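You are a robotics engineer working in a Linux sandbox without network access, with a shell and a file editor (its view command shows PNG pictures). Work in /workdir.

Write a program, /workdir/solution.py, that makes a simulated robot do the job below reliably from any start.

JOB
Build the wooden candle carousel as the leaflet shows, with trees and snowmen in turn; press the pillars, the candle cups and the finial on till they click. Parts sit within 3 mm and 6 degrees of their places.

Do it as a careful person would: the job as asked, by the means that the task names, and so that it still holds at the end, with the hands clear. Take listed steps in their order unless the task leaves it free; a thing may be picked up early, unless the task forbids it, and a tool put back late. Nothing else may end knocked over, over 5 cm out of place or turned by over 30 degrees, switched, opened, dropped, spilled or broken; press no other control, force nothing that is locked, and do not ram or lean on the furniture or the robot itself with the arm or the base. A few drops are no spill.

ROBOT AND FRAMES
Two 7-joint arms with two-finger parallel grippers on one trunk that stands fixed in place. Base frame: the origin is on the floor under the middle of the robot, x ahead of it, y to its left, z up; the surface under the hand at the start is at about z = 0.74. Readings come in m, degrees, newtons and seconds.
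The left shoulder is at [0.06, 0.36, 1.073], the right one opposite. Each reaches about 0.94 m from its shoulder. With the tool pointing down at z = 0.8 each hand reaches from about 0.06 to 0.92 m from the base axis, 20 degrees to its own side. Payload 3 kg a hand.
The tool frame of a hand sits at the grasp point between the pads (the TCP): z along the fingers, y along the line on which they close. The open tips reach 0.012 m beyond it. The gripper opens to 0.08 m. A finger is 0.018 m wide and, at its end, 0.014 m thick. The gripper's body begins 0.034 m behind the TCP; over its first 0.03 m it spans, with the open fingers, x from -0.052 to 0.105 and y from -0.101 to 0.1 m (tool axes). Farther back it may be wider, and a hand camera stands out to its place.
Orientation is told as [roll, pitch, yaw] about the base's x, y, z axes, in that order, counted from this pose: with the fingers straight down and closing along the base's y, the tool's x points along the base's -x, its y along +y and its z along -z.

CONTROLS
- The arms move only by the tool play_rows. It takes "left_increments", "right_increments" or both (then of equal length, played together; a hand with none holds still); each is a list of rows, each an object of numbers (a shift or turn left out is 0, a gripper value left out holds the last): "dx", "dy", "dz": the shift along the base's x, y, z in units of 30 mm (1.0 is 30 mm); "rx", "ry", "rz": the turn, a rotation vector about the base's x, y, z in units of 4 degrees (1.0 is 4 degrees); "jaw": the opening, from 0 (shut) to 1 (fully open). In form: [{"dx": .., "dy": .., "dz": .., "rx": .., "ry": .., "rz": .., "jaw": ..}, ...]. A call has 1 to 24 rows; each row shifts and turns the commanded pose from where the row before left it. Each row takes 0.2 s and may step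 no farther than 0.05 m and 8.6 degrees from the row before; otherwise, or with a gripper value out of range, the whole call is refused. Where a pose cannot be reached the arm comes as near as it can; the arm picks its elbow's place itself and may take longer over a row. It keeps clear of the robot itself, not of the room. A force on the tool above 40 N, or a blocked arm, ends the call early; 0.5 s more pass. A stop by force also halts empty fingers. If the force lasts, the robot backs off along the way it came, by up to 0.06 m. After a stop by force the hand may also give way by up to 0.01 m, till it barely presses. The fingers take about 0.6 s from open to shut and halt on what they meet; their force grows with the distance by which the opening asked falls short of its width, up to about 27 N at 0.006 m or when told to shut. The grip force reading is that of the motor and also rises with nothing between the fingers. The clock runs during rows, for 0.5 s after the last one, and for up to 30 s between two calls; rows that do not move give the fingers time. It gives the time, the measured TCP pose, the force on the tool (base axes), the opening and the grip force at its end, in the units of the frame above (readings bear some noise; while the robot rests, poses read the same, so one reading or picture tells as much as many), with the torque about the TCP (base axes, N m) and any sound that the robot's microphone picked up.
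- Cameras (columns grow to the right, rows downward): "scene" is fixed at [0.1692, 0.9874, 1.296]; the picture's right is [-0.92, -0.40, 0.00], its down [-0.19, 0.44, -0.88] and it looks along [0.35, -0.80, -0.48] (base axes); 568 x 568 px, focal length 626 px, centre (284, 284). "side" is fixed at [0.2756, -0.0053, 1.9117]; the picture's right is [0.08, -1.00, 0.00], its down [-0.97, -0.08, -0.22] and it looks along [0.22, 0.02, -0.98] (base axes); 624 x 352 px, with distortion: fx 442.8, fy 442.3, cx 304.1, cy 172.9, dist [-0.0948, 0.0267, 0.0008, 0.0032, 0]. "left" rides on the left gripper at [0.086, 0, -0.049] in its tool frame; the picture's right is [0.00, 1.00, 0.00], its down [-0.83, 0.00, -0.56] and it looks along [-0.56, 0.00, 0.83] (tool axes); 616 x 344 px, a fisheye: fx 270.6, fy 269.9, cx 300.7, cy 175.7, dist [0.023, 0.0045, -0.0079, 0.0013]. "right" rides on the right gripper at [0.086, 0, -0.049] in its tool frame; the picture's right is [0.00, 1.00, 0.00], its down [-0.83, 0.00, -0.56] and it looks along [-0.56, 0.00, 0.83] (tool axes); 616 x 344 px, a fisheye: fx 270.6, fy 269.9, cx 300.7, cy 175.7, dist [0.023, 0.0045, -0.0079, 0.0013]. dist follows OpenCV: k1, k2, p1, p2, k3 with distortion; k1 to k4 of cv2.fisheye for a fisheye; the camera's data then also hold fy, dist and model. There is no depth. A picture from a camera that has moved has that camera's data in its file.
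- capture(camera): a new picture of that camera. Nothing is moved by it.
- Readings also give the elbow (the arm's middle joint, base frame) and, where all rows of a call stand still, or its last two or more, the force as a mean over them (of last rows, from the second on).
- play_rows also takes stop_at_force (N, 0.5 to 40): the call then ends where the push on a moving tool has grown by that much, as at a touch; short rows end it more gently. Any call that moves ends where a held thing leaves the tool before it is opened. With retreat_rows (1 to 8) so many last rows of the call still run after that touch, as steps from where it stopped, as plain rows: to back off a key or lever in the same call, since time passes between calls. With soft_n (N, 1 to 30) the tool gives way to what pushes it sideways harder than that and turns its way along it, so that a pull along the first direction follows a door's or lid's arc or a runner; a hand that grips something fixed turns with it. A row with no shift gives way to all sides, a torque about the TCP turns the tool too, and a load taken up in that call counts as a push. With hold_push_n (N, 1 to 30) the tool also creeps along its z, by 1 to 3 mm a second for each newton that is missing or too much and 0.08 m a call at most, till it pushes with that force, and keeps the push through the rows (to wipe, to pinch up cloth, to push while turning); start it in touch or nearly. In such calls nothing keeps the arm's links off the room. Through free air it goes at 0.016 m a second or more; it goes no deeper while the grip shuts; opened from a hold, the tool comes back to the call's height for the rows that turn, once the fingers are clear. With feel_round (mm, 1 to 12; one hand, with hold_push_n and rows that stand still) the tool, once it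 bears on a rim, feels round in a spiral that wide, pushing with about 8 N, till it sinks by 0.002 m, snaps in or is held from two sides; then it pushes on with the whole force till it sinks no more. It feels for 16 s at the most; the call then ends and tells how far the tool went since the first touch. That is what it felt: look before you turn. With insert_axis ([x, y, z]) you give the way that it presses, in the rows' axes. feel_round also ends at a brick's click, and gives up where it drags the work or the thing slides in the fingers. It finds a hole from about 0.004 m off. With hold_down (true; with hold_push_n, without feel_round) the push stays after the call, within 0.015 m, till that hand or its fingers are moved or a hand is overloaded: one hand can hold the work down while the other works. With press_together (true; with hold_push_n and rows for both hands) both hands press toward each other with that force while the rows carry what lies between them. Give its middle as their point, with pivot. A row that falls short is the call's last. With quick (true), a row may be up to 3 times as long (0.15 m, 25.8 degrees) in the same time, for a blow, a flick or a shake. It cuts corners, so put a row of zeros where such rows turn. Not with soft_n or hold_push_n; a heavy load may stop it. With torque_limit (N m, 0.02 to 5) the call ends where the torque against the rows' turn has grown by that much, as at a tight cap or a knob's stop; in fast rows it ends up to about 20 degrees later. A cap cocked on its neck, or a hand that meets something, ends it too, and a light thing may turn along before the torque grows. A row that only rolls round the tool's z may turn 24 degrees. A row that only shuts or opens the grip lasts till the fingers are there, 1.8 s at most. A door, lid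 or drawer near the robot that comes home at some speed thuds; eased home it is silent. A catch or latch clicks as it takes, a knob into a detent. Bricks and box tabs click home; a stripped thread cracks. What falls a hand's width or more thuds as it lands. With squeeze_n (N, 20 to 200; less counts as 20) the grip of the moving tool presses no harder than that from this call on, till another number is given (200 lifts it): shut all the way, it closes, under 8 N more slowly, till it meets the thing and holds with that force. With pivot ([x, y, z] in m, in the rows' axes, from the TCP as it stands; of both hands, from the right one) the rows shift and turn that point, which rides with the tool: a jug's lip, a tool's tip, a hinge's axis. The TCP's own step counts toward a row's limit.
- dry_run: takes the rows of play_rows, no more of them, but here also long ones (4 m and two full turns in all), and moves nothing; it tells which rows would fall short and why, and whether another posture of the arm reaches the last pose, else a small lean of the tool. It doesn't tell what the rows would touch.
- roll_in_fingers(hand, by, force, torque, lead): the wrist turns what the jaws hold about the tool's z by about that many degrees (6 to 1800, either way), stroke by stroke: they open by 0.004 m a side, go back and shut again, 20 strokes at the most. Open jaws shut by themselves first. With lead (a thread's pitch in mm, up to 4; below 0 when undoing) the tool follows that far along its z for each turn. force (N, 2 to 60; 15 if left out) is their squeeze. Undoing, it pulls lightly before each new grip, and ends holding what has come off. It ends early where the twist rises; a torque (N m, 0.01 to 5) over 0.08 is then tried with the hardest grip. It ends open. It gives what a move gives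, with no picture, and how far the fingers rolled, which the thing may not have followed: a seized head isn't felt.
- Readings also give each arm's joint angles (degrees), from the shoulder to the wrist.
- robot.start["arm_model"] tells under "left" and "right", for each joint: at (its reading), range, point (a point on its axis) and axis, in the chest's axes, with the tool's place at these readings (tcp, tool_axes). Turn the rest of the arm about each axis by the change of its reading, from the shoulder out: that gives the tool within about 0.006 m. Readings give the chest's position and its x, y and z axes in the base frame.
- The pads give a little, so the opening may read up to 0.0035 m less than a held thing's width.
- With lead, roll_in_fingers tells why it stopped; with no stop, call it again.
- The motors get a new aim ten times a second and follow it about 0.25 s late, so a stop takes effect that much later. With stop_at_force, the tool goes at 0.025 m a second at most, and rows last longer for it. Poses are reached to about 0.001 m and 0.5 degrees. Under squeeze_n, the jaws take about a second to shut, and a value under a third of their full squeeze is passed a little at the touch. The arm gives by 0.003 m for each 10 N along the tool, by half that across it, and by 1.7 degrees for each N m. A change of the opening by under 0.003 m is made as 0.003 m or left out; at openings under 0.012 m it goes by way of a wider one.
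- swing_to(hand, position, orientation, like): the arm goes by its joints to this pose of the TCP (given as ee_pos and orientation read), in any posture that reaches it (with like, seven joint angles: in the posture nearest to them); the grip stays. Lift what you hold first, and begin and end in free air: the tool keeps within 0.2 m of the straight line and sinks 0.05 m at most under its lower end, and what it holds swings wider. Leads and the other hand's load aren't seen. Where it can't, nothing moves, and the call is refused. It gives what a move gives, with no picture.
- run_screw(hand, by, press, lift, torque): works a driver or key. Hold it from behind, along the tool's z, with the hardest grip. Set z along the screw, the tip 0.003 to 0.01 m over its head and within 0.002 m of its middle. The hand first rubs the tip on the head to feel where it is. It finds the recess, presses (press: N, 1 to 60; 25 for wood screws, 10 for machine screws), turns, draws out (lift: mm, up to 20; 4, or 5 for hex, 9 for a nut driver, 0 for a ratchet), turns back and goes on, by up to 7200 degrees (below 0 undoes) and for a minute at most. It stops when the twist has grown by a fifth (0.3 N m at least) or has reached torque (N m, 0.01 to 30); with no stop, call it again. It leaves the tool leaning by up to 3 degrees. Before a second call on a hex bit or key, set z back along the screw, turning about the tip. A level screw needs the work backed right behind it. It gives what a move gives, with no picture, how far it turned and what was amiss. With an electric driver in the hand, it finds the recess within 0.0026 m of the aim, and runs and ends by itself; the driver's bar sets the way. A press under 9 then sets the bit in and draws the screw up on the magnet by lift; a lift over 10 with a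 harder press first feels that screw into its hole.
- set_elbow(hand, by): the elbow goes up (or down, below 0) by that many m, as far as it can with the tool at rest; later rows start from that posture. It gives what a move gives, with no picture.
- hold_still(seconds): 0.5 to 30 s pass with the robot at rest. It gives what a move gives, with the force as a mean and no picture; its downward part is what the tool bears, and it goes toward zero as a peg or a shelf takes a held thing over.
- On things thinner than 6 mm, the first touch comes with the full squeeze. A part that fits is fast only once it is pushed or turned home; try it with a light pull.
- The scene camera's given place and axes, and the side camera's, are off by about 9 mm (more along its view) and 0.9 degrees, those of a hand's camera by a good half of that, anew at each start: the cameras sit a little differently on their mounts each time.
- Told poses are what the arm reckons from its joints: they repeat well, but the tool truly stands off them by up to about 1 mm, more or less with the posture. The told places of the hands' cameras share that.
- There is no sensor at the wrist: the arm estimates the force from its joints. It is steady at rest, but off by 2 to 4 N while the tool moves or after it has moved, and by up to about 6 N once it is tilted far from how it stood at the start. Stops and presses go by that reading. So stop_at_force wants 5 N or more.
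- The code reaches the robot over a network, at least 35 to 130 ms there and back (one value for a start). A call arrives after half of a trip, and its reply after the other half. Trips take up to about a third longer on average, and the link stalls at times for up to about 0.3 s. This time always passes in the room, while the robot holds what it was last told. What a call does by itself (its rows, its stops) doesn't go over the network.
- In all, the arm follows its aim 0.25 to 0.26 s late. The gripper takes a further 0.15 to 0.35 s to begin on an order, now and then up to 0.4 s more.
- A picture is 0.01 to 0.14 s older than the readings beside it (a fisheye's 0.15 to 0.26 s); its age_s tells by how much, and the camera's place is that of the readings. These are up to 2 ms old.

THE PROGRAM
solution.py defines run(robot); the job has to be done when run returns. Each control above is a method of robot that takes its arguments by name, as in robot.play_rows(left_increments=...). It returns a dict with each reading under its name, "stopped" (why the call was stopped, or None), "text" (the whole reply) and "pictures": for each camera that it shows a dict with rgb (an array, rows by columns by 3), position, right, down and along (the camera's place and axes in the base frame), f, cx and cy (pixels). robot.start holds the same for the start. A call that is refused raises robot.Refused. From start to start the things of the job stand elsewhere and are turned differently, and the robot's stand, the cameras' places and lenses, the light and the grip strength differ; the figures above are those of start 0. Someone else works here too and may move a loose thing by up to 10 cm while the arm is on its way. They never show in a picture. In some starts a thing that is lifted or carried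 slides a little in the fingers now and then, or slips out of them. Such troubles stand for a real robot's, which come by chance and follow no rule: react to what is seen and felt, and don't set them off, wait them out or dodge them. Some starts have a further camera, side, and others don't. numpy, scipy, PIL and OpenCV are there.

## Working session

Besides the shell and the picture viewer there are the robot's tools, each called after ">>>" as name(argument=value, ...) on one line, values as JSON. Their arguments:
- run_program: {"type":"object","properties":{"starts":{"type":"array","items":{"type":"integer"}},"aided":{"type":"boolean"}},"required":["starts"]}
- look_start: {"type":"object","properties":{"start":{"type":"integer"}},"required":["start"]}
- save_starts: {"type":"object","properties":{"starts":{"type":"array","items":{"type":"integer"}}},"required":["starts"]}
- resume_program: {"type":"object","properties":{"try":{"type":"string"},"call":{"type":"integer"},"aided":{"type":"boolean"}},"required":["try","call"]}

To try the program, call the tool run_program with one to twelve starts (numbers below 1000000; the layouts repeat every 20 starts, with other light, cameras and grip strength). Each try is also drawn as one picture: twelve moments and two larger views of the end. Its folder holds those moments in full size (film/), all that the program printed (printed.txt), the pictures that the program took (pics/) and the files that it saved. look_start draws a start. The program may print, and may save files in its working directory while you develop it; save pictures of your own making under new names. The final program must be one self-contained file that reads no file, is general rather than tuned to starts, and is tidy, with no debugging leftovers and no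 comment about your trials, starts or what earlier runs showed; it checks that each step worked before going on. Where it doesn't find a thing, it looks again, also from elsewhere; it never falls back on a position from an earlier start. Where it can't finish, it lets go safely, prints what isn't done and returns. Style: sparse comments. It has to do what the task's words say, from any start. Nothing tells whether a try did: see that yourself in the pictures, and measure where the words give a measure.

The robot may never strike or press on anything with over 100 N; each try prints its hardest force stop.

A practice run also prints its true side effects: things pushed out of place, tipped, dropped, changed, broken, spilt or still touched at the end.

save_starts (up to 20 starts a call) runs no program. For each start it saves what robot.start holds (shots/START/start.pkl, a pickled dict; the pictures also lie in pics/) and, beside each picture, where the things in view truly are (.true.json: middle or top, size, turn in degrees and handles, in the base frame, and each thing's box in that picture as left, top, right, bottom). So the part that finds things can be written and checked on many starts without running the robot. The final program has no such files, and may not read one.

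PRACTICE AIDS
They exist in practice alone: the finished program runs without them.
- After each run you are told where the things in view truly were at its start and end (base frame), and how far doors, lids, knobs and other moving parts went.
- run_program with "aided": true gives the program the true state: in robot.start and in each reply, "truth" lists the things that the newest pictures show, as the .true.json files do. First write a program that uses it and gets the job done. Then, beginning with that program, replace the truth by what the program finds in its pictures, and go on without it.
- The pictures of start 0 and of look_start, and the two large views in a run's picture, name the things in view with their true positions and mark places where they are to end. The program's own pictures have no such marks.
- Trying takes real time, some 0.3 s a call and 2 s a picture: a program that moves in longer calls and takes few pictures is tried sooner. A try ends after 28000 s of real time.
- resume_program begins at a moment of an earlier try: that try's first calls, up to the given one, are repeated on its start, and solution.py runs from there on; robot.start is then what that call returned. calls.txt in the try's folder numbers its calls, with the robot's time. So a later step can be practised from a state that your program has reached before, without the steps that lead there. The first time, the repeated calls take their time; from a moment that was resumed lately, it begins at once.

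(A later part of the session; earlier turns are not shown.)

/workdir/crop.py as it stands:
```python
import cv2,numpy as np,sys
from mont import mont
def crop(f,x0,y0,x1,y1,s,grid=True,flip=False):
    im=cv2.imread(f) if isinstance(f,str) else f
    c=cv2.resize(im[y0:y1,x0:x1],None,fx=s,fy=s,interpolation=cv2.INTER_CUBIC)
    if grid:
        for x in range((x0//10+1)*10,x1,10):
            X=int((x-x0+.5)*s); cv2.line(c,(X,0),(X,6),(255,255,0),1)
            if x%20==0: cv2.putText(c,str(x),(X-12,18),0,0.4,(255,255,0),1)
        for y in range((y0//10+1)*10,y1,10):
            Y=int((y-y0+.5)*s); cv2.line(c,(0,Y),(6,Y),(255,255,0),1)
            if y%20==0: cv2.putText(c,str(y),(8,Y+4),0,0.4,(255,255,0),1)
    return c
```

```bash
cd /workdir && sed -n 361,710p src/f_job.py
```

```text
        part = arm.holding()
        if part.tip < 10:
            part.rot = spin(part.yaw)
        arm.held = None
        self.things.append(part)
        arm.jaws(max(PARTS[part.kind].opening * MM, arm.width + 0.008))
        arm.move(raised(arm.pose, 0.06), 0.015, settle=1)
        return part

    def set_down(self, arm, goal, place):
        poses = place_poses(arm.held, goal, [place[5]])
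        poses[:, 5] = place[5] + wrap(poses[:, 5] - place[5])
        place = poses[np.abs(poses[:, 5] - place[5]).argmin()]
        self.travel(arm, raised(place, 0.025), pace=0.03)
        arm.follow(raised(place, -0.001), 0.002, stop_at_force=6)
        self.let_go(arm).pos[2] = goal.pos[2]

    def put_aside(self, arm):
        """Sets what the hand holds down on a free spot, upright if it can."""
        planner, spec, options = Planner([arm], self.things, self.table), PARTS[arm.held.kind], []
        for spot in planner.free_spots(arm.held.kind, self.area, arm.pose, 6):
            for rest, yaw in [((0, 0), 0)] + list(itertools.product(spec.rests, range(0, 360, 45))):
                goal = resting(arm.held.kind, spot, self.table, rest, yaw)
                poses = place_poses(arm.held, goal)
                poses[:, 2] = np.maximum(poses[:, 2], self.table + 0.017)
                rated = planner.rate(poses, max(spec.opening * MM, arm.width + 0.008), planner.relief)
                options += [(cost + goal.tip / 20 + abs(pose[5] - arm.pose[5]) / 200, goal, pose)
                            for cost, pose in zip(*rated.get(arm, ((), ())))]
        if not options:
            raise Trouble(f'no place for the {arm.held.kind}')
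        self.set_down(arm, *min(options, key=lambda o: o[0])[1:])

    def aim(self, arm, seat, yaw, height):
        """The pose that holds the part at that height over its seat."""
        seat.pos = min(seats_on(self.things, seat.kind), key=lambda s: apart(s.pos, seat.pos)).pos
        if seat.kind == 'frame':
            seat.rot = self.one('base').rot @ spin(45)
        return raised(place_poses(arm.held, seat, [yaw])[0], height)

    def fit(self, arm, seat, yaw):
        """Puts the held part on its seat."""
        spec = PARTS[seat.kind]
        depth = spec.depth * MM
        self.travel(arm, self.aim(arm, seat, yaw, depth + HOVER), pace=0.03)
        for height in (depth + 5 * MM, depth + 2 * MM):
            view = self.look(arm)
            self.see_held(arm, view)
            self.track(view, [arm.holding()], (0, -9, 9) * (seat.kind in FIGURES))
            pose = self.aim(arm, seat, yaw, height)
            pose[:2] += (arm.holding(arm.pose).pos - arm.holding().pos)[:2]
            arm.move([at_height(pose, arm.pose[2]), pose], 0.008, settle=2)
            note('aimed', seat, (arm.holding().pos - seat.pos) / MM)
        arm.clicked = False
        for ahead, across in FEELS:
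            pose = self.aim(arm, seat, yaw, -MM)
            pose[:3] += spin(yaw) @ (ahead, across, 0) * MM
            pose[:2] += (arm.holding(arm.pose).pos - arm.holding().pos)[:2] * (not ahead and not across)
            arm.follow([at_height(pose, arm.pose[2]), pose], 1.5 * MM, stop_at_force=10)
            gap = arm.holding().pos[2] - seat.pos[2]
            note('pushed', seat.kind, ahead, across, (arm.holding().pos - seat.pos) / MM)
            if gap < (4 if spec.clicks else 2) * MM:
                break
            arm.move(raised(arm.pose, 2 * MM), 0.002)
        else:
            raise Trouble(f'the {seat.kind} does not go on')
        if spec.clicks:
            self.push_home(arm)
        part = self.let_go(arm)
        self.check_seat(arm, part, seat)

    def push_home(self, arm):
        rest = arm.push
        for force in PRESSES:
            if not arm.clicked:
                more = max(force - max(arm.push - min(rest, 3), 0), 5)
                arm.follow(raised(arm.pose, -(3 + 0.4 * more) * MM), 0.8 * MM, stop_at_force=more)
        arm.follow(at_height(arm.pose, arm.measured[2]))

    def check_seat(self, arm, part, seat):
        view = self.look(arm)
        self.track(view, turns=(0, -9, 9, -18, 18) * (part.kind in FIGURES))
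        self.things.remove(part)
        seat.pos = min(seats_on(self.things, seat.kind), key=lambda s: apart(s.pos, seat.pos)).pos
        part.pos, part.rot = seat.pos.copy(), spin(part.yaw)
        fitted = part.copy()
        share = refine([view], [fitted], (0.7, 0.7, 3, 2, 2, 3 * bool(part.shape.period)), (5, 3, 2, 1.5), self.things)
        note('check', part.kind, share, (fitted.pos - seat.pos) / MM, fitted.tip, arm.clicked)
        self.things.append(part)
        if not arm.clicked and (share < 0.3 or np.linalg.norm(fitted.pos - seat.pos) > 4 * MM):
            part.pos, part.rot = fitted.pos, fitted.rot
            raise Trouble(f'the {part.kind} does not sit in its place')
        part.seated, part.fast = True, arm.clicked
        if part.shape.period:
            part.rot = spin(fitted.yaw)

    def reach_for(self, poses, opening, without):
        """The arm and pose, of those given, that suit best."""
        planner = Planner(self.arms, [t for t in self.things if t not in without], self.table)
        options = [(cost + 2 * apart(arm.pose, pose), arm, pose)
                   for arm, rated in planner.rate(poses, opening, planner.relief).items() for cost, pose in zip(*rated)]
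        if not options:
            raise Trouble('no arm reaches it')
        return min(options, key=lambda o: o[0])[1:]

    def press(self, part):
        """Presses a part home with the tips of the shut fingers."""
        poses = grid_of_poses((0,), YAWS)
        poses[:, :3] = part.pos + UP * (part.shape.height + 12 * MM)
        arm, pose = self.reach_for(poses, 0, [part])
        self.travel(arm, raised(pose, 0.04), 0.0)
        before = part.pos.copy()
        self.track(self.look(arm))
        pose[:3] += part.pos - before
        arm.clicked = False
        arm.move([at_height(pose, arm.pose[2]), raised(pose, 0.008)], 0.008)
        arm.follow(raised(pose, -0.002), 1.5 * MM, stop_at_force=8)
        self.push_home(arm)
        gap = arm.measured[2] - pose[2]
        arm.move(raised(pose, 0.06), 0.015)
        note('press', part, gap / MM, arm.clicked)
        if not arm.clicked and gap > MM:
            raise Trouble(f'the {part.kind} does not click')
        part.fast = True

    def turn_table(self, angle):
        """Turns the turntable by its spindle."""
        table = self.one('turntable')
        poses = grid_of_poses((0,), YAWS)
        poses[:, :3] = table.pos + UP * PARTS['turntable'].heights[0] * MM
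        relief = Relief([t for t in self.things if t is not table], self.table)
        options = []
        for arm in self.arms:
            for pose in arm.unwind(poses):
                sweep = pose + np.outer(np.linspace(0, angle, 7), np.eye(6)[5])
                if relief.room(sweep, 0.03).min() > 4:
                    options.append((min(arm.ease(sweep, relief).min(), 70) - 50 * apart(arm.pose, pose), arm, sweep))
        _, arm, sweep = max(options, key=lambda o: o[0])
        self.travel(arm, raised(sweep[0], 0.05), 0.03)
        before = table.pos.copy()
        self.track(self.look(arm))
        sweep[:, :3] += table.pos - before
        arm.move([at_height(sweep[0], arm.pose[2]), sweep[0]], 0.012)
        arm.jaws(0)
        arm.move(sweep, 0.02, settle=1)
        arm.jaws(0.03)
        self.things = turned(self.things, angle)
        arm.move(raised(arm.pose, 0.05), 0.015, settle=2)
        self.track(self.look(arm), turns=range(-36, 37, 9))

    def slide_base(self, goal):
        """Slides the bare base over the table, held by two of its pegs; False if no arm can."""
        base, poses = self.one('base'), []
        for angle, side in itertools.product(range(0, 360, 90), (-45, 45)):
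            a, b = base.world(np.array([CUP_RING * heading(angle), PILLAR_RING * heading(angle + side)]) * MM)
            poses += [(*(a + b) / 2 + UP * (BASE_TOP + 14) * MM, 0, 0, bearing(b - a) + yaw) for yaw in (-90, 90)]
        turning, options = wrap(goal.yaw - base.yaw), []
        planner = Planner(self.arms, self.things, self.table)
        for arm, rated in planner.rate(np.array(poses), 0.08, planner.relief).items():
            for cost, pose in zip(*rated):
                sweep = np.array([(*base.pos + (goal.pos - base.pos) * t + spin(turning * t) @ (pose[:3] - base.pos),
                                   0, 0, pose[5] + turning * t) for t in np.linspace(0, 1, 7)])
                if planner.without(base).room(sweep, 0.08).min() > 4:
                    options.append((cost - min(arm.ease(sweep, planner.relief).min(), 80) / 10, arm, sweep))
        if not options:
            return False
        _, arm, sweep = min(options, key=lambda o: o[0])
        self.travel(arm, raised(sweep[0], 0.05), 0.08)
        before = base.pos.copy()
        self.track(self.look(arm))
        sweep[:, :3] += base.pos - before
        arm.move([at_height(sweep[0], arm.pose[2]), sweep[0]], 0.005, stop_at_force=8)
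        arm.jaws(0)
        arm.move(sweep, 0.006, settle=2)
        arm.jaws(0.08)
        base.pos, base.rot = goal.pos, goal.rot
        arm.move(raised(arm.pose, 0.05), 0.015, settle=2)
        self.track(self.look(arm))
        return True

    # Choosing and doing the next move

    def far_side(self, base):
        """What placing the cups at the back would cost with the base there."""
        base.seated = True
        things = foreseen([base, self.one('leaflet')], ('cup',))
        planner, cup = Planner(self.arms, things, self.table), resting('cup', base.pos, self.table)
        grips = [in_tool(cup, pose) for pose in pick_poses(cup, self.table) if pose[5] == 0]
        costs = []
        for seat in sorted(seats_on(things, 'cup'), key=lambda s: -s.pos[0])[:2]:
            poses = np.vstack([place_poses(held, seat) for held in grips])
            rated = planner.rate(poses, PARTS['cup'].opening * MM, planner.relief)
            costs.append(min([cost.min() for cost, _ in rated.values()] + [40]))
        return max(costs)

    def handier_places(self):
        """Poses for the base, best first, that bring its far side within reach and stray little from where it stood."""
        base = self.one('base')
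        cost, posts, options = self.far_side(base.copy()), Relief(self.things[1:], self.table).posts, []
        starts = [base] + [self.home] * (apart(base.pos, self.home.pos) > 0.01) if cost > 5 else []
        for start, shift, angle in itertools.product(starts, (0, 0.02, 0.04, 0.07, 0.1), (0, -14, 14, -26, 26, -45, 45)):
            goal = Thing('base', start.pos - (shift, 0, 0), start.rot @ spin(angle))
            way = np.linspace(base.pos, goal.pos, 8)[:, None, :2]
            gaps = (np.linalg.norm(posts[:, :2] - way, axis=2) - posts[:, 2]).min(1) - base.shape.radius
            if gaps.min() >= min(gaps[0], 0.012):
                stray = max(apart(goal.pos, self.home.pos) / 0.045, abs(wrap(goal.yaw - self.home.yaw)) / 28)
                options.append((self.far_side(goal) + 2 + stray + 8 * (stray > 1), goal))
        note('reach', [x for o in sorted(options, key=lambda o: o[0])[:3] for x in o], cost)
        return [goal for total, goal in sorted(options, key=lambda o: o[0]) if total < cost]

    def fetch_early(self):
        """A move to a better spot for a part that the growing carousel would shut in, or None."""
        now = Planner(self.arms, self.things, self.table)
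        for kinds in STEPS[1:]:
            later = Planner(self.arms, foreseen(self.things, kinds), self.table)
            for part in self.loose(kinds):
                cost = min([picks[:, 0].min() for _, picks in later.picks(part).values()] + [40])
                if cost > 5:
                    move = self.first_reachable(now.relays(part, seats_on(later.things, part.kind), self.area, later))
                    move = move or self.first_reachable(now.any_grips(part)[::3])
                    note('early', part, cost, move and now.pinch(move))
                    if move and now.pinch(move) < cost - 3:
                        return move
        return None

    def first_reachable(self, moves):
        for move in moves[:10]:
            arm, others = move.arm, Relief([t for t in self.things if t is not move.part], self.table)
            self.make_way(arm)
            legs = [arm.route(arm.pose, move.pick, others, move.opening)]
            if move.goal:
                above = raised(move.place, PARTS[move.part.kind].depth * MM + HOVER)
                carry = arm.route(move.pick, above, others, move.opening, in_tool(move.part, move.pick))
                legs.append(carry if carry is None else np.vstack([carry, move.place]))
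            if all(leg is not None for leg in legs) and arm.can_follow(*legs):
                return move
        return None

    def make_room(self, kinds, parts):
        """Turns the turntable if that makes the next move much easier."""
        planner, options = Planner(self.arms, self.things, self.table), []
        cost = min([m.cost for m in planner.direct(parts, self.free_seats(kinds))[:1]] + [99])
        for angle in () if cost <= 4 else range(-160, 181, 20) if kinds == FIGURES else (-40, -20, 20, 40):
            planner.suppose(turned(self.things, angle))
            options += [(m.cost + 1.5 + abs(angle) / 180, angle)
                        for m in planner.direct(parts, self.free_seats(kinds, planner.things))[:1]]
        if options and min(options)[0] < cost:
            note('turn options', cost, sorted(options)[:3])
            self.turn_table(min(options)[1])

    def best_move(self, kinds, parts, seats):
        """Straight to a seat if that is easy, else by way of the table."""
        planner = Planner(self.arms, self.things, self.table)
        move = self.first_reachable(planner.direct(parts, seats)) if seats else None
        if seats and (move is None or move.cost > 5):
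            onward = planner
            if kinds == FIGURES:
                onward = Planner(self.arms, [t for t in self.things if not (t.seated and t.kind in kinds)], self.table)
                seats = [Thing(kind, p) for kind in kinds for p in self.one('turntable').world(ring(FIGURE_RING, DISC_TOP) * MM)]
            relays = [m for part in ([move.part] if move else parts) for m in planner.relays(part, seats, self.area, onward)]
            relay = self.first_reachable(sorted(relays, key=lambda m: m.cost))
            if relay is not None and (move is None or relay.cost + 2.5 < move.cost):
                move = relay
        if move is None or not move.part.upright and planner.pinch(move) > 6:
            grips = [m for part in ([move.part] if move else parts) for m in planner.any_grips(part)]
            grip = self.first_reachable(sorted(grips, key=lambda m: m.cost)[::3])
            if grip is not None and (move is None or grip.cost < planner.pinch(move) + 1):
                move = grip
        return move

    def advance(self, kinds):
        unpressed = [t for t in self.things if t.kind in kinds and t.seated and PARTS[t.kind].clicks and not t.fast]
        strays = [t for t in self.loose(PARTS) if apart(t.middle, self.one('base').pos) < 0.12]
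        if unpressed and not strays:
            return self.press(unpressed[0])
        parts = [t for t in strays if t.kind in kinds] or strays or self.loose(kinds)
        if not parts or not self.free_seats(kinds) and not strays:
            raise Trouble('a part is missing')
        move = None
        if not strays and kinds == STEPS[0]:
            if any(map(self.slide_base, self.handier_places())):
                return
            move = self.fetch_early()
        if not strays and kinds[0] in ('tree', 'cup', 'candle'):
            self.make_room(kinds, parts)
        seats = self.free_seats(kinds) if len(strays) < 2 and parts[0].kind in kinds else []
        move = move or self.best_move(kinds, parts, seats)
        if move is None:
            raise Trouble(f'no way to move the {parts[0].kind}')
        note('move', move)
        self.take(move)
        if move.goal is None:
            self.put_aside(move.arm)
        elif move.goal in seats:
            self.fit(move.arm, move.goal, move.place[5])
        else:
            self.set_down(move.arm, move.goal, move.place)

    def free_hand(self, arm):
        """Sets down whatever the hand still holds, and lifts the hand."""
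        arm.pose = arm.measured
        if arm.held and arm.width > 0.002:
            arm.move(raised(arm.pose, 0.02), 0.005)
            self.put_aside(arm)
        arm.held = None
        if arm.width < 0.024:
            arm.jaws(0.03)
        arm.follow(at_height(arm.pose, max(arm.pose[2], self.table + 0.26)), 0.02)

    def build(self):
        for arm in self.arms:
            arm.follow(at_height(arm.pose, max(arm.pose[2], TRAVEL_HEIGHT)))
        setbacks, in_a_row, lost = 0, 0, True
        while setbacks < 40 and in_a_row < 8:
            try:
                if lost:
                    for arm in self.arms:
                        self.free_hand(arm)
                    self.survey(in_a_row and in_a_row - 1)
                    lost = False
                kinds = next((kinds for kinds in STEPS if self.undone(kinds)), None)
                if kinds is None:
                    return
                note('state', self)
                left = self.undone(kinds)
                self.advance(kinds)
                if self.undone(kinds) < left:
                    in_a_row = 0
                else:
                    setbacks += 0.5
            except Trouble as trouble:
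                print(f'{trouble}; looking again')
                note('TROUBLE', trouble)
                setbacks, in_a_row, lost = setbacks + 1, in_a_row + 1, True


def run(robot):
    job = Job(robot)
    note("job", job)
    job.build()
    for arm in job.arms:
        try:
            job.free_hand(arm)
            job.park(arm)
        except Trouble as trouble:
            print(trouble)
    left = [' and '.join(kinds) for kinds in STEPS if job.undone(kinds)]
    print('Not done: ' + ', '.join(left) if left else 'The carousel is built.')
```

```bash
cd /workdir && ls runs | tail -20; cat lg.py | head -40; cat devnote.py | head -80
```

```text
008_start104
008_start105
009_start110
009_start111
009_start112
009_start113
009_start114
009_start115
010_start116
010_start117
010_start118
010_start119
010_start128
010_start130
011_start116
011_start126
011_start127
011_start133
011_start135
011_start138
import sys,re,glob
def brief(f,t0=0,t1=1e9):
    out=[]; cur=''
    for l in open(f):
        w=l.split(); t=float(w[0]); tag=w[1]
        if not t0<=t<=t1: continue
        if tag=='move':
            m=re.search(r'cost (\S+) (\w)\w+ <(\w+) (\S+) (\S+).*?\|\S+ (\S+) (\S+)\].*\|\S+ (\S+) (\S+)\]',l)
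            out.append(cur); cur='%d %s %s c%s p%.0f/%.0f:'%(t,m[2],m[3],m[1],float(m[6]),float(m[8]))+(' GRIP'+w[-1] if 'open' in w else '')
        elif tag=='at': cur+=' at'+w[3] if float(w[3])<.65 else ''
        elif tag=='held':
            cur+=' h'+w[3][1:] if float(w[3])<.7 else ''
        elif tag=='slid': cur+=' SLID'+re.sub(r'(\.\d)\d',r'\1',' '.join(w[2:]))
        elif tag=='turn' and w[2]!='options' and abs(float(w[2]))>2.5: cur+=' turn'+w[2]
        elif tag in('elbow','swing'): cur+=' '+' '.join(w[1:])[:150]
        elif tag=='track': cur+=' t'+w[2][1:] if float(w[2])<.65 else ''
        elif tag=='pushed': cur+=' P%.1f'%float(w[7][:-1])
        elif tag=='check': cur+=' C'+re.sub(r'(\.\d)\d',r'\1',' '.join(w[3:-1]))
        elif tag=='picture': cur+=' #'+w[2] if ' #' not in cur else ''
        elif tag=='play':
            if 'snap' in l or 'thud' in l or 'click' in l: cur+=' !'+re.search(r'(snap|thud|click)',l)[1]+(re.search(r"force': (\d+)",l) or ['',''])[1]
            elif re.search(r"\] \S.*[a-z]{4}",l[l.index(' q '):]) and 'the force on the tool changed' not in l: cur+=' !'+l[l.index(' q '):].split(']',1)[1].strip()[:60]
        elif tag=='dry' and 'ok' not in w: cur+=' D('+(re.search(r'\(row \d+: ([^;)]*)',l) or ['','?'])[1][:32]+')'
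        elif tag=='examined': cur+='\n   ex %s %s'%(w[2],re.sub(r'(\d)\.\d\b',r'\1',re.sub(r'<\w+ ','<',' '.join(w[3:])))[:125])
        elif tag in('TROUBLE','press'): cur+=' '+' '.join(w[1:]).replace('TROUBLE','!!')[:70]
    out.append(cur); return '\n'.join(out)
if __name__=='__main__':
    for f in sorted(glob.glob('/workdir/runs/'+sys.argv[1]+'*/log.txt')): print(f.split('/')[-2]); print(re.sub(r'( D\([^)]*\))\1+',r'\1+',brief(f,*map(float,sys.argv[2:]))))


import pickle as _pk, time as _time, os as _os
_LOG = None
_N = {'pic': 0, 'state': 0, 't0': _time.time(), 't': 0.0}
def _f(x):
    if isinstance(x, Thing):
        return '<%s %.1f %.1f %.1f tip%.1f %.1f%s>' % (x.kind, *(x.pos * 1000), x.tip, x.yaw if x.tip < 20 and x.shape.period else bearing(x.axis), ' S' * x.seated)
    if isinstance(x, Move):
        return 'cost %.1f %s %s pick %s -> %s place %s' % (x.cost, x.arm.side, _f(x.part), _f(x.pick), _f(x.goal), _f(x.place) if x.goal else '[0 0 0|0 0 0] open %.0f' % (x.opening * 1000))
    if isinstance(x, (float, np.floating)): return '%.2f' % x
    if isinstance(x, np.ndarray) and x.shape == (6,) and abs(x[2]) > 0.6 and abs(x[2]) < 1.4 and abs(x[0]) < 1.1: return '[%.1f %.1f %.1f|%.1f %.1f %.1f]' % (*(x[:3] * 1000), *x[3:])
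    if isinstance(x, (np.ndarray, list, tuple)): return '[' + ' '.join(map(_f, x)) + ']'
    return str(x)
def note(tag, *a):
    global _LOG
    if _os.environ.get('NOTE') == 'off': return
    if _LOG is None: _LOG = open('log.txt', 'w') if not _os.environ.get('NOTE') else __import__('sys').stdout
    if tag == 'resume':
        return
    if tag == 'play':
        arm, n, o = a; r = arm.reading; s = arm.side; _N['t'] = r['time_s']
        a = (s[0], n, o or '', arm.measured, 'F', r[s + '_ft_force'], 'w%.1f' % (arm.width * 1000), 'q', [round(q) for q in r[s + '_joint angles']], (r['stopped'] or '')[:70], r.get('heard') or '', [k for k in r if 'reach' in k] or '')
        tag = '  play'
    if tag == 'picture':
        arm, p, pose = a; _N['pic'] += 1
        d = {k: v for k, v in p.items() if k != 'rgb'}
        job = _N.get('job')
        th = [(t.kind, t.pos, t.rot, t.seated, t.fast) for t in job.things] if job else []
        _os.makedirs('views', exist_ok=True)
        _pk.dump(dict(pic=d, png=cv2.imencode('.png', p['rgb'])[1], pose=pose, width=arm.width, side=arm.side, error=arm.mount.error, things=th, table=job.table if job else 0.741,
                      held=(arm.held.kind, arm.held.pos, arm.held.rot) if arm.held else None), open('views/%03d.pkl' % _N['pic'], 'wb'))
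        a = (_N['pic'],)
    if tag == 'job':
        _N['job'] = a[0]; return
    if tag == 'state':
        job = a[0]; _N['state'] += 1
        _os.makedirs('views', exist_ok=True)
        _pk.dump(dict(things=[(t.kind, t.pos, t.rot, t.seated, t.fast) for t in job.things], table=job.table, area=job.area, time=_N['t'],
                      arms=[(m.pose, m.mount.error) for m in job.arms]), open('views/state%02d.pkl' % _N['state'], 'wb'))
        a = (_N['state'], 'real %.0f' % (_time.time() - _N['t0']))
    print('%.1f' % _N['t'], tag, *map(_f, a), file=_LOG, flush=True)
```

```bash
cd /workdir && cat dev.py; cat ed.py; cat build.py; cat drops.py dropcfg.py
```

```text
import glob,pickle,time,sys,os,json
_src=''.join(open(f).read() for f in sorted(glob.glob('/workdir/src/[a-z]_*.py')))
os.environ.setdefault('NOTE','print')
_new=_src+open('/workdir/devnote.py').read()
if not os.path.exists('/workdir/_all.py') or open('/workdir/_all.py').read()!=_new: open('/workdir/_all.py','w').write(_new)
from _all import *
from crop import crop
from mont import mont
from tr import things as truth
np.set_printoptions(precision=4,suppress=True,linewidth=200)
def tool_of(o): return Rotation.from_euler('xyz',o,degrees=True).as_matrix()@np.diag([-1.,1,-1])
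def load(f,mount,hand=None,table=0.741):
    p=pickle.load(open(f,'rb')); s=p['state']
    if hand is None: hand=min(('left','right'),key=lambda h:np.linalg.norm(np.array(s[h+'_ee_pos'])-p['position']))
    if isinstance(mount,dict): mount=mount[hand]
    v=View(p,mount,np.array(s[hand+'_ee_pos']),tool_of(s[hand+'_orientation']),s[hand+'_width'],table); v.hand=hand; v.name=f
    return v
def draw(v,things,s=3,others=(),pad=15,box=None,mask=False):
    rows=visible_edges(v,things,others); UV=v.project(rows[:,:3])
    if box is None:
        if not len(UV): return np.zeros((10,10,3),np.uint8)
        box=(*np.maximum(UV.min(0).astype(int)-pad,0),*np.minimum(UV.max(0).astype(int)+pad,(616,344)))
    x0,y0,x1,y1=box; im=v.rgb[...,::-1].copy()
    if mask: im[v.clear<.5]//=2
    c=crop(im,x0,y0,x1,y1,s,grid=False)
    for u,r in zip(UV,rows): cv2.circle(c,(int((u[0]-x0+.5)*s),int((u[1]-y0+.5)*s)),1 if s>1.5 else 0,(0,255,0) if r[9]>=0 else (255,255,0),-1)
    return c
PAL=np.array([(200,160,120),(60,170,230),(40,70,130),(0,255,255),(0,0,255),(0,170,0),(255,255,255),(200,0,200)],np.float32)
def classes(v): return np.einsum('chw,ck->hwk',v.colours*(0.4+0.6*v.clear),PAL).astype(np.uint8)

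def mk(l):
    out=[]
    for k,p,r,s,f in l:
        t=Thing(k,p,r); t.seated,t.fast=s,f; out.append(t)
    return out
def lv(run,n):
    d=pickle.load(open(glob.glob(f'/workdir/runs/{run}*')[0]+'/views/%03d.pkl'%n,'rb')); m=Mount(); m.error=d['error'].copy(); m.known=True
    v=View(dict(d['pic'],rgb=cv2.imdecode(d['png'],1)),m,d['pose'][:3],tool_axes(d['pose']),d['width'],d['table']); v.things=mk(d['things']); v.pose=d['pose']; v.side=d['side']; v.table=d['table']
    v.held=Thing(d['held'][0],v.tcp+v.tool@d['held'][1],v.tool@d['held'][2]) if d['held'] else None
    return v
class Fake:
    class Refused(Exception): pass
    def __init__(s,n=0): s.start=pickle.load(open(f'/workdir/shots/{n}/start.pkl','rb'))
from _all import _f as fmt
def sub(f,a,b,n=1):
    s=open(f).read(); assert s.count(a)>=1,(f,a); assert n==0 or s.count(a)==n,(f,a,s.count(a)); open(f,'w').write(s.replace(a,b))
def cut(f,a,b,new):
    s=open(f).read(); i=s.index(a); j=s.index(b,i); open(f,'w').write(s[:i]+new+s[j:])
A,B,C,D,E,F=['/workdir/src/'+x+'.py' for x in('a_head','b_shapes','c_vision','d_arm','e_plan','f_job')]
import glob,sys,re
src=''.join(open(f).read() for f in sorted(glob.glob('/workdir/src/[a-z]_*.py')))
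if len(sys.argv)>1 and sys.argv[1]=='final':
    src=''.join(l for l in src.splitlines(True) if not l.lstrip().startswith('note('))
else:
    src+=open('/workdir/devnote.py').read()
    for f in sys.argv[1:]: src+=open(f).read()
open('/workdir/solution.py','w').write(src); compile(src,'s','exec'); print(len(src.splitlines()),'lines')


# test harness: lets parts fall on the way to their seats
_fit, _go = Job.fit, Job.go
_D = {'armed': False, 'rng': None, 'last': None, 'n': 0}
def _fit2(self, arm, seat, yaw):
    if _D['rng'] is None:
        _D['rng'] = np.random.default_rng(int(arm.robot.start['pictures']['scene']['rgb'].sum()) % 100000)
        _D['from'] = _D['rng'].choice(DROP_FROM)
    step = next(i for i, kinds in enumerate(STEPS) if seat.kind in kinds)
    key = (seat.kind, self.undone(STEPS[step]))
    _D['armed'] = key != _D['last'] and step >= _D['from'] and _D['n'] < DROP_MAX and _D['rng'].random() < DROP_P[step]
    if _D['armed']:
        _D['last'] = key
        _D['n'] += 1
    return _fit(self, arm, seat, yaw)
def _go2(self, arm, pose, jaw=None, pace=0.04):
    if not (arm.held and _D['armed']):
        return _go(self, arm, pose, jaw, pace)
    _D['armed'] = False
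    route = arm.route(arm.pose, pose, Relief(self.things, self.table), arm.width, arm.held)
    marks = arm.spaced(route, pace)
    k = min(int(len(marks) * _D['rng'].uniform(0.45, 1.1)), len(marks) - 1)
    rows = arm.rows(marks[:k + 1]) + [{'dx': 0.0}] * (k == len(marks) - 1) * 3
    rows[max(len(rows) - 4, 0)]['jaw'] = min((arm.width + 0.016) / 0.08, 1)
    cut = max(len(rows) - 12, 0)
    for first in range(0, cut, 24):
        arm.play(rows[first:min(first + 24, cut)])
    arm.play(rows[cut:])
    arm.pose = marks[k]
    arm.jaws(0)
    note('TROUBLE', 'DROP', arm.held.kind, 'r%.0f' % (1000 * apart(arm.holding().pos, self.one('base').pos)), 'h%.0f' % (1000 * (arm.holding().pos[2] - self.table)))
    raise Trouble('dropped')
Job.fit, Job.go = _fit2, _go2

DROP_FROM, DROP_MAX = (0, 1, 2, 3, 4), 4
DROP_P = (0.3, 0.5, 0.4, 0.4, 0.4, 0.4, 0.4, 0.5)
```

```bash
cd /workdir && python3 - <<'E'
import re,glob,collections
# distribution of held shares / check shares / width drops over all recent runs
H=collections.defaultdict(list);C=collections.defaultdict(list)
for f in sorted(glob.glob('runs/0[01][0-9]_start1*/log.txt')):
    run=f.split('/')[1]
    if int(run[:3])<8: continue
    L=open(f).read().splitlines()
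    for i,l in enumerate(L):
        w=l.split()
        if w[1]=='held':
            s=float(w[3])
            if i+1<len(L) and L[i+1].split()[1]=='slid': s=float(L[i+1].split()[2])
            H[w[2]].append((s,run[:3]+'_'+run[-3:],w[0]))
        if w[1]=='check': C[w[2]].append((float(w[3]),w[-1],run[:3]+'_'+run[-3:],w[0],' '.join(w[4:8])))
for k,v in H.items():
    v.sort(); print(k,len(v),'med',v[len(v)//2][0],v[:7])
print()
for k,v in C.items():
    v.sort(); print(k,len(v),'med',v[len(v)//2][0],'noclick',sum(x[1]=='False' for x in v),v[:5])
E
```

```text
turntable 72 med 0.87 [(0.81, '010_116', '302.9'), (0.81, '010_116', '306.6'), (0.82, '008_101', '151.4'), (0.82, '010_116', '309.8'), (0.83, '008_105', '171.0'), (0.83, '011_138', '249.5'), (0.84, '009_110', '187.9')]
tree 145 med 0.87 [(0.26, '009_114', '893.9'), (0.73, '010_117', '401.5'), (0.74, '010_117', '436.4'), (0.74, '011_138', '377.8'), (0.75, '010_116', '383.9'), (0.76, '011_133', '392.9'), (0.77, '010_117', '439.7')]
snowman 156 med 0.84 [(0.57, '011_133', '329.1'), (0.63, '009_113', '277.5'), (0.66, '008_103', '273.8'), (0.67, '009_113', '398.4'), (0.71, '010_117', '265.9'), (0.72, '008_101', '319.9'), (0.72, '011_126', '449.4')]
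pillar 285 med 0.87 [(0.35, '011_133', '523.2'), (0.54, '011_133', '529.7'), (0.55, '008_104', '418.4'), (0.57, '009_110', '447.1'), (0.58, '009_111', '535.2'), (0.61, '008_102', '418.2'), (0.64, '009_114', '1436.6')]
cup 376 med 0.87 [(0.09, '009_115', '1679.8'), (0.58, '011_133', '956.9'), (0.62, '008_105', '774.3'), (0.69, '009_115', '1641.0'), (0.7, '009_113', '959.5'), (0.7, '011_127', '822.7'), (0.72, '010_130', '658.1')]
candle 303 med 0.95 [(0.73, '009_112', '1414.5'), (0.8, '011_127', '914.9'), (0.84, '008_104', '705.3'), (0.84, '011_133', '1087.5'), (0.85, '009_114', '2875.4'), (0.85, '010_117', '834.0'), (0.85, '010_130', '942.9')]
frame 58 med 0.71 [(0.59, '011_126', '1016.7'), (0.62, '010_117', '985.3'), (0.62, '010_119', '923.0'), (0.63, '010_130', '982.9'), (0.64, '008_103', '855.9'), (0.64, '010_117', '982.1'), (0.64, '011_138', '955.5')]
fan 61 med 0.8 [(0.72, '011_127', '1232.9'), (0.73, '011_127', '1227.0'), (0.74, '008_101', '913.1'), (0.75, '008_101', '908.7'), (0.76, '008_102', '908.0'), (0.76, '008_103', '902.8'), (0.76, '008_103', '907.1')]
finial 66 med 0.95 [(0.14, '009_113', '1518.9'), (0.43, '011_133', '215.7'), (0.81, '011_127', '1291.5'), (0.82, '010_117', '1100.0'), (0.84, '009_111', '1347.0'), (0.85, '011_138', '1034.0'), (0.86, '011_138', '1044.5')]

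turntable 24 med 0.88 noclick 24 [(0.79, 'False', '009_113', '206.1', '[0.00 0.08 -0.46] 0.29'), (0.83, 'False', '008_101', '168.3', '[0.03 -0.21 -0.68] 0.22'), (0.83, 'False', '011_127', '255.5', '[0.23 0.02 -0.51] 0.33'), (0.84, 'False', '010_116', '318.7', '[0.53 -0.41 -0.73] 0.44'), (0.85, 'False', '011_135', '275.9', '[-0.47 -0.24 -1.46] 0.34')]
tree 46 med 0.87 noclick 46 [(0.74, 'False', '011_138', '446.2', '[0.20 0.15 -0.45] 1.04'), (0.77, 'False', '009_113', '353.1', '[-0.13 -0.15 -0.10] 0.95'), (0.77, 'False', '010_117', '448.1', '[0.85 -0.27 -0.65] 1.42'), (0.8, 'False', '008_102', '270.0', '[0.27 0.05 -0.15] 0.16'), (0.8, 'False', '008_104', '292.3', '[-0.48 0.10 0.36] 0.23')]
snowman 48 med 0.95 noclick 48 [(0.84, 'False', '009_114', '1331.8', '[0.19 -0.29 0.18] 0.73'), (0.85, 'False', '008_105', '220.9', '[0.68 -0.06 1.28] 0.34'), (0.91, 'False', '008_100', '502.5', '[-0.57 -1.04 0.26] 1.20'), (0.92, 'False', '008_103', '215.9', '[0.66 0.04 1.19] 0.18'), (0.92, 'False', '008_103', '295.2', '[0.05 0.66 0.69] 0.38')]
pillar 92 med 0.83 noclick 2 [(0.31, 'False', '011_133', '593.2', '[0.33 0.54 -0.82] 0.69'), (0.45, 'False', '008_100', '584.9', '[-0.90 -0.33 6.03] 3.44'), (0.67, 'True', '009_113', '927.7', '[-0.07 0.03 -0.40] 0.26'), (0.71, 'True', '011_138', '479.6', '[0.16 -0.62 0.53] 0.21'), (0.74, 'True', '011_133', '508.8', '[0.53 0.37 1.05] 0.18')]
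cup 91 med 0.93 noclick 1 [(0.78, 'True', '011_133', '933.2', '[-0.01 0.17 -0.05] 0.25'), (0.79, 'True', '011_135', '780.9', '[-0.00 -0.25 0.09] 0.36'), (0.8, 'True', '009_112', '979.2', '[-0.04 -0.04 0.33] 0.21'), (0.81, 'True', '009_113', '1014.9', '[-0.10 0.19 0.92] 0.45'), (0.82, 'True', '008_105', '735.3', '[0.10 -0.26 0.55] 0.20')]
candle 88 med 0.95 noclick 88 [(0.84, 'False', '011_127', '923.3', '[0.03 0.31 1.58] 0.49'), (0.85, 'False', '008_101', '713.7', '[0.15 0.20 1.23] 0.32'), (0.86, 'False', '010_117', '842.8', '[0.23 0.13 1.02] 0.46'), (0.87, 'False', '011_138', '934.9', '[-0.14 0.24 1.32] 0.42'), (0.88, 'False', '009_113', '1323.4', '[-0.05 -0.09 -0.85] 0.85')]
frame 19 med 0.82 noclick 19 [(0.77, 'False', '008_101', '886.4', '[0.00 0.42 -0.22] 0.36'), (0.79, 'False', '010_130', '1005.0', '[0.27 0.24 -0.26] 0.22'), (0.79, 'False', '011_127', '1051.0', '[0.52 -0.36 -0.08] 0.03'), (0.8, 'False', '009_111', '1279.0', '[0.14 0.36 -0.17] 0.25'), (0.8, 'False', '009_113', '1458.2', '[-0.34 0.12 -0.27] 0.24')]
fan 19 med 0.87 noclick 19 [(0.82, 'False', '008_101', '927.2', '[-0.51 -0.34 -1.39] 0.16'), (0.85, 'False', '008_103', '921.3', '[0.10 0.08 -2.30] 0.15'), (0.86, 'False', '008_104', '915.6', '[0.26 -0.36 -1.76] 0.18'), (0.86, 'False', '010_117', '1049.9', '[-0.24 -0.23 -1.45] 0.10'), (0.86, 'False', '010_130', '1048.6', '[0.23 -0.31 -1.67] 0.22')]
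finial 18 med 1.0 noclick 0 [(0.98, 'True', '008_104', '962.2', '[-0.10 0.10 -0.99] 0.67'), (0.98, 'True', '009_113', '1788.8', '[-0.10 -0.04 -1.11] 0.59'), (1.0, 'True', '008_101', '995.4', '[-0.27 -0.05 -0.21] 0.95'), (1.0, 'True', '008_102', '960.8', '[-0.15 -0.02 0.41] 0.44'), (1.0, 'True', '008_103', '969.5', '[0.07 -0.05 -0.62] 0.43')]
```

```bash
cd /workdir && python3 lg.py 011_start133 | cut -c1-400 | head -30
```

```text
011_start133
 #1
   ex 4 <786 138 749 tip82 -113> [0.96 <786 138 749 tip83 -112> 0.96 <786 138 749 tip83 -112> 0.95 <786 138 749 tip83 -112>]
202 l finial c8.5 p-16/0: GRIP42 #25 h.20 SLID0.4 [-1.8 0.4 -5.6] [1.0 -10.2 -0.0]
226 l turntable c0.0 p0/0: #27 P-0.1 C0.8 [0.7 -0.2 -0.8] 0.3
266 r tree c0.5 p-36/-36: #32 P0.6 C0.8 [0.1 -0.2 0.7] 0.7
314 l snowman c1.4 p-33/-33: #37 h.57 P0.0 C0.9 [-0.2 0.7 0.9] 0.1
369 l tree c1.1 p-33/-33: #44 SLID0.9 [-2.2 0.9 -0.0] [-0.0 -0.2 0.1] h.43 SLID0.7 [-1.6 0.3 -1.1] [-2.9 0.9 0.7] P0.9 C0.8 [0.0 0.4 0.5] 0.5
427 l snowman c3.3 p-30/-30: #51 h.62 SLID0.9 [-1.3 1.1 0.7] [-0.7 -0.1 0.0] P-0.0 C0.9 [-0.2 -0.0 0.1] 0.1
471 r pillar c0.0 p-8/-8: #56 at0.58 P1.4 !snap18 C0.7 [0.5 0.3 1.0] 0.1
510 r pillar c0.0 p-8/-8: #61 at0.56 h.35 h.40 SLID0.5 [0.7 0.1 -9.9] [0.0 6.3 -0.0] h.44 SLID0.8 [-1.3 0.2 -10.4] [0.1 -5.1 0.0] P10.1 P9.9 P9.9 P9.8 P10.1 P9.8 P9.7 P9.7 P9.7 P9.8 P9.5 P-0.2 C0.3 [0.3 0.5 -0.8] 0.6 t.64 press <pillar 513.3 42.0 762.5 tip0.0 0.0 S> 0.71 False
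617 r pillar c0.1 p-8/-8: #67 P1.3 !snap14 t.63 C0.7 [-0.5 -0.6 1.5] 0.2
653 r pillar c0.4 p0/0: #72 P1.1 !snap17 C0.7 [-0.1 -0.1 -0.3] 0.2
701 l cup c1.0 p-16/-16: #77 at0.00 !! the cup is not where it was
   ex 4 <685 114 749 tip84 -174> [0.97 <685 113 750 tip85 -176> 0.96 <685 113 750 tip85 -176> 0.96 <685 113 750 tip85 -176>]
814 l cup c0.7 p-16/-16: #92 P0.8 !snap14 C0.9 [-0.0 -0.0 0.6] 0.3
852 l cup c2.0 p24/24: #97 t.63 t.58 P1.2 !snap16 C0.8 [-0.1 -0.0 0.3] 0.2
896 r cup c2.3 p24/24: #102 SLID0.9 [0.0 -0.1 -0.2] [0.1 2.4 0.1] h.65 SLID0.9 [-0.1 0.4 -2.6] [0.4 -2.8 -0.1] P0.3 !snap17 C0.7 [-0.0 0.1 -0.0] 0.2
935 r cup c4.6 p-36/-36: #107 SLID0.8 [0.2 -0.4 0.3] [0.3 -4.2 -0.0] h.58 P9.2 P0.5 !snap18 C0.9 [-0.2 0.1 0.2] 0.4
978 r candle c0.3 p-8/-8: #112 SLID0.9 [-0.7 0.5 1.5] [-0.1 -0.4 -0.0] P0.5 t.59 C0.9 [0.0 -0.3 0.7] 0.1
1020 l candle c0.6 p-16/-16: #117 P0.2 C0.9 [0.2 0.3 1.2] 0.2
1065 r candle c1.1 p-8/-8: #122 SLID0.9 [-2.6 0.1 1.8] [0.0 -2.5 0.0] P1.0 C0.9 [0.3 -0.3 -0.2] 0.4
1096 r candle c0.7 p0/0: #127 !stopped in row 22 (right hand): the force on the tool passed !! the right arm stopped: stopped in row 22 (right hand): the force on
   ex 4 <497 -122 800 tip179 -161> [0.96 <498 -122 740 tip0 0> 0.96 <498 -122 740 tip0 0> 0.95 <498 -122 740 tip0 -158>]
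   ex 5 None [0.00 <539 107 794 tip15 -170> 0.00 <520 104 864 tip163 7> 0.00 <535 76 800 tip46 100>]
   ex 5 None [0.22 <343 142 836 tip20 107> 0.21 <347 121 828 tip47 -94> 0.20 <343 -32 851 tip28 -109>]
   ex 5 None [0.00 <620 -101 856 tip53 -69> 0.00 <638 -150 876 tip70 -75> 0.00 <658 -214 891 tip104 107>]
   ex 5 None [0.17 <512 -142 907 tip134 61> 0.15 <580 -410 914 tip112 127> 0.11 <658 -383 912 tip96 -154>] !! not found: tree, snowman
   ex 11 <914 647 741 tip0 0> [0.26 <949 657 741 tip0 0> 0.26 <1017 700 750 tip86 -139> 0.26 <924 648 757 tip96 18>]
   ex 5 None [0.00 <539 107 794 tip15 -170> 0.00 <520 104 864 tip163 7> 0.00 <535 76 800 tip46 100>]
```

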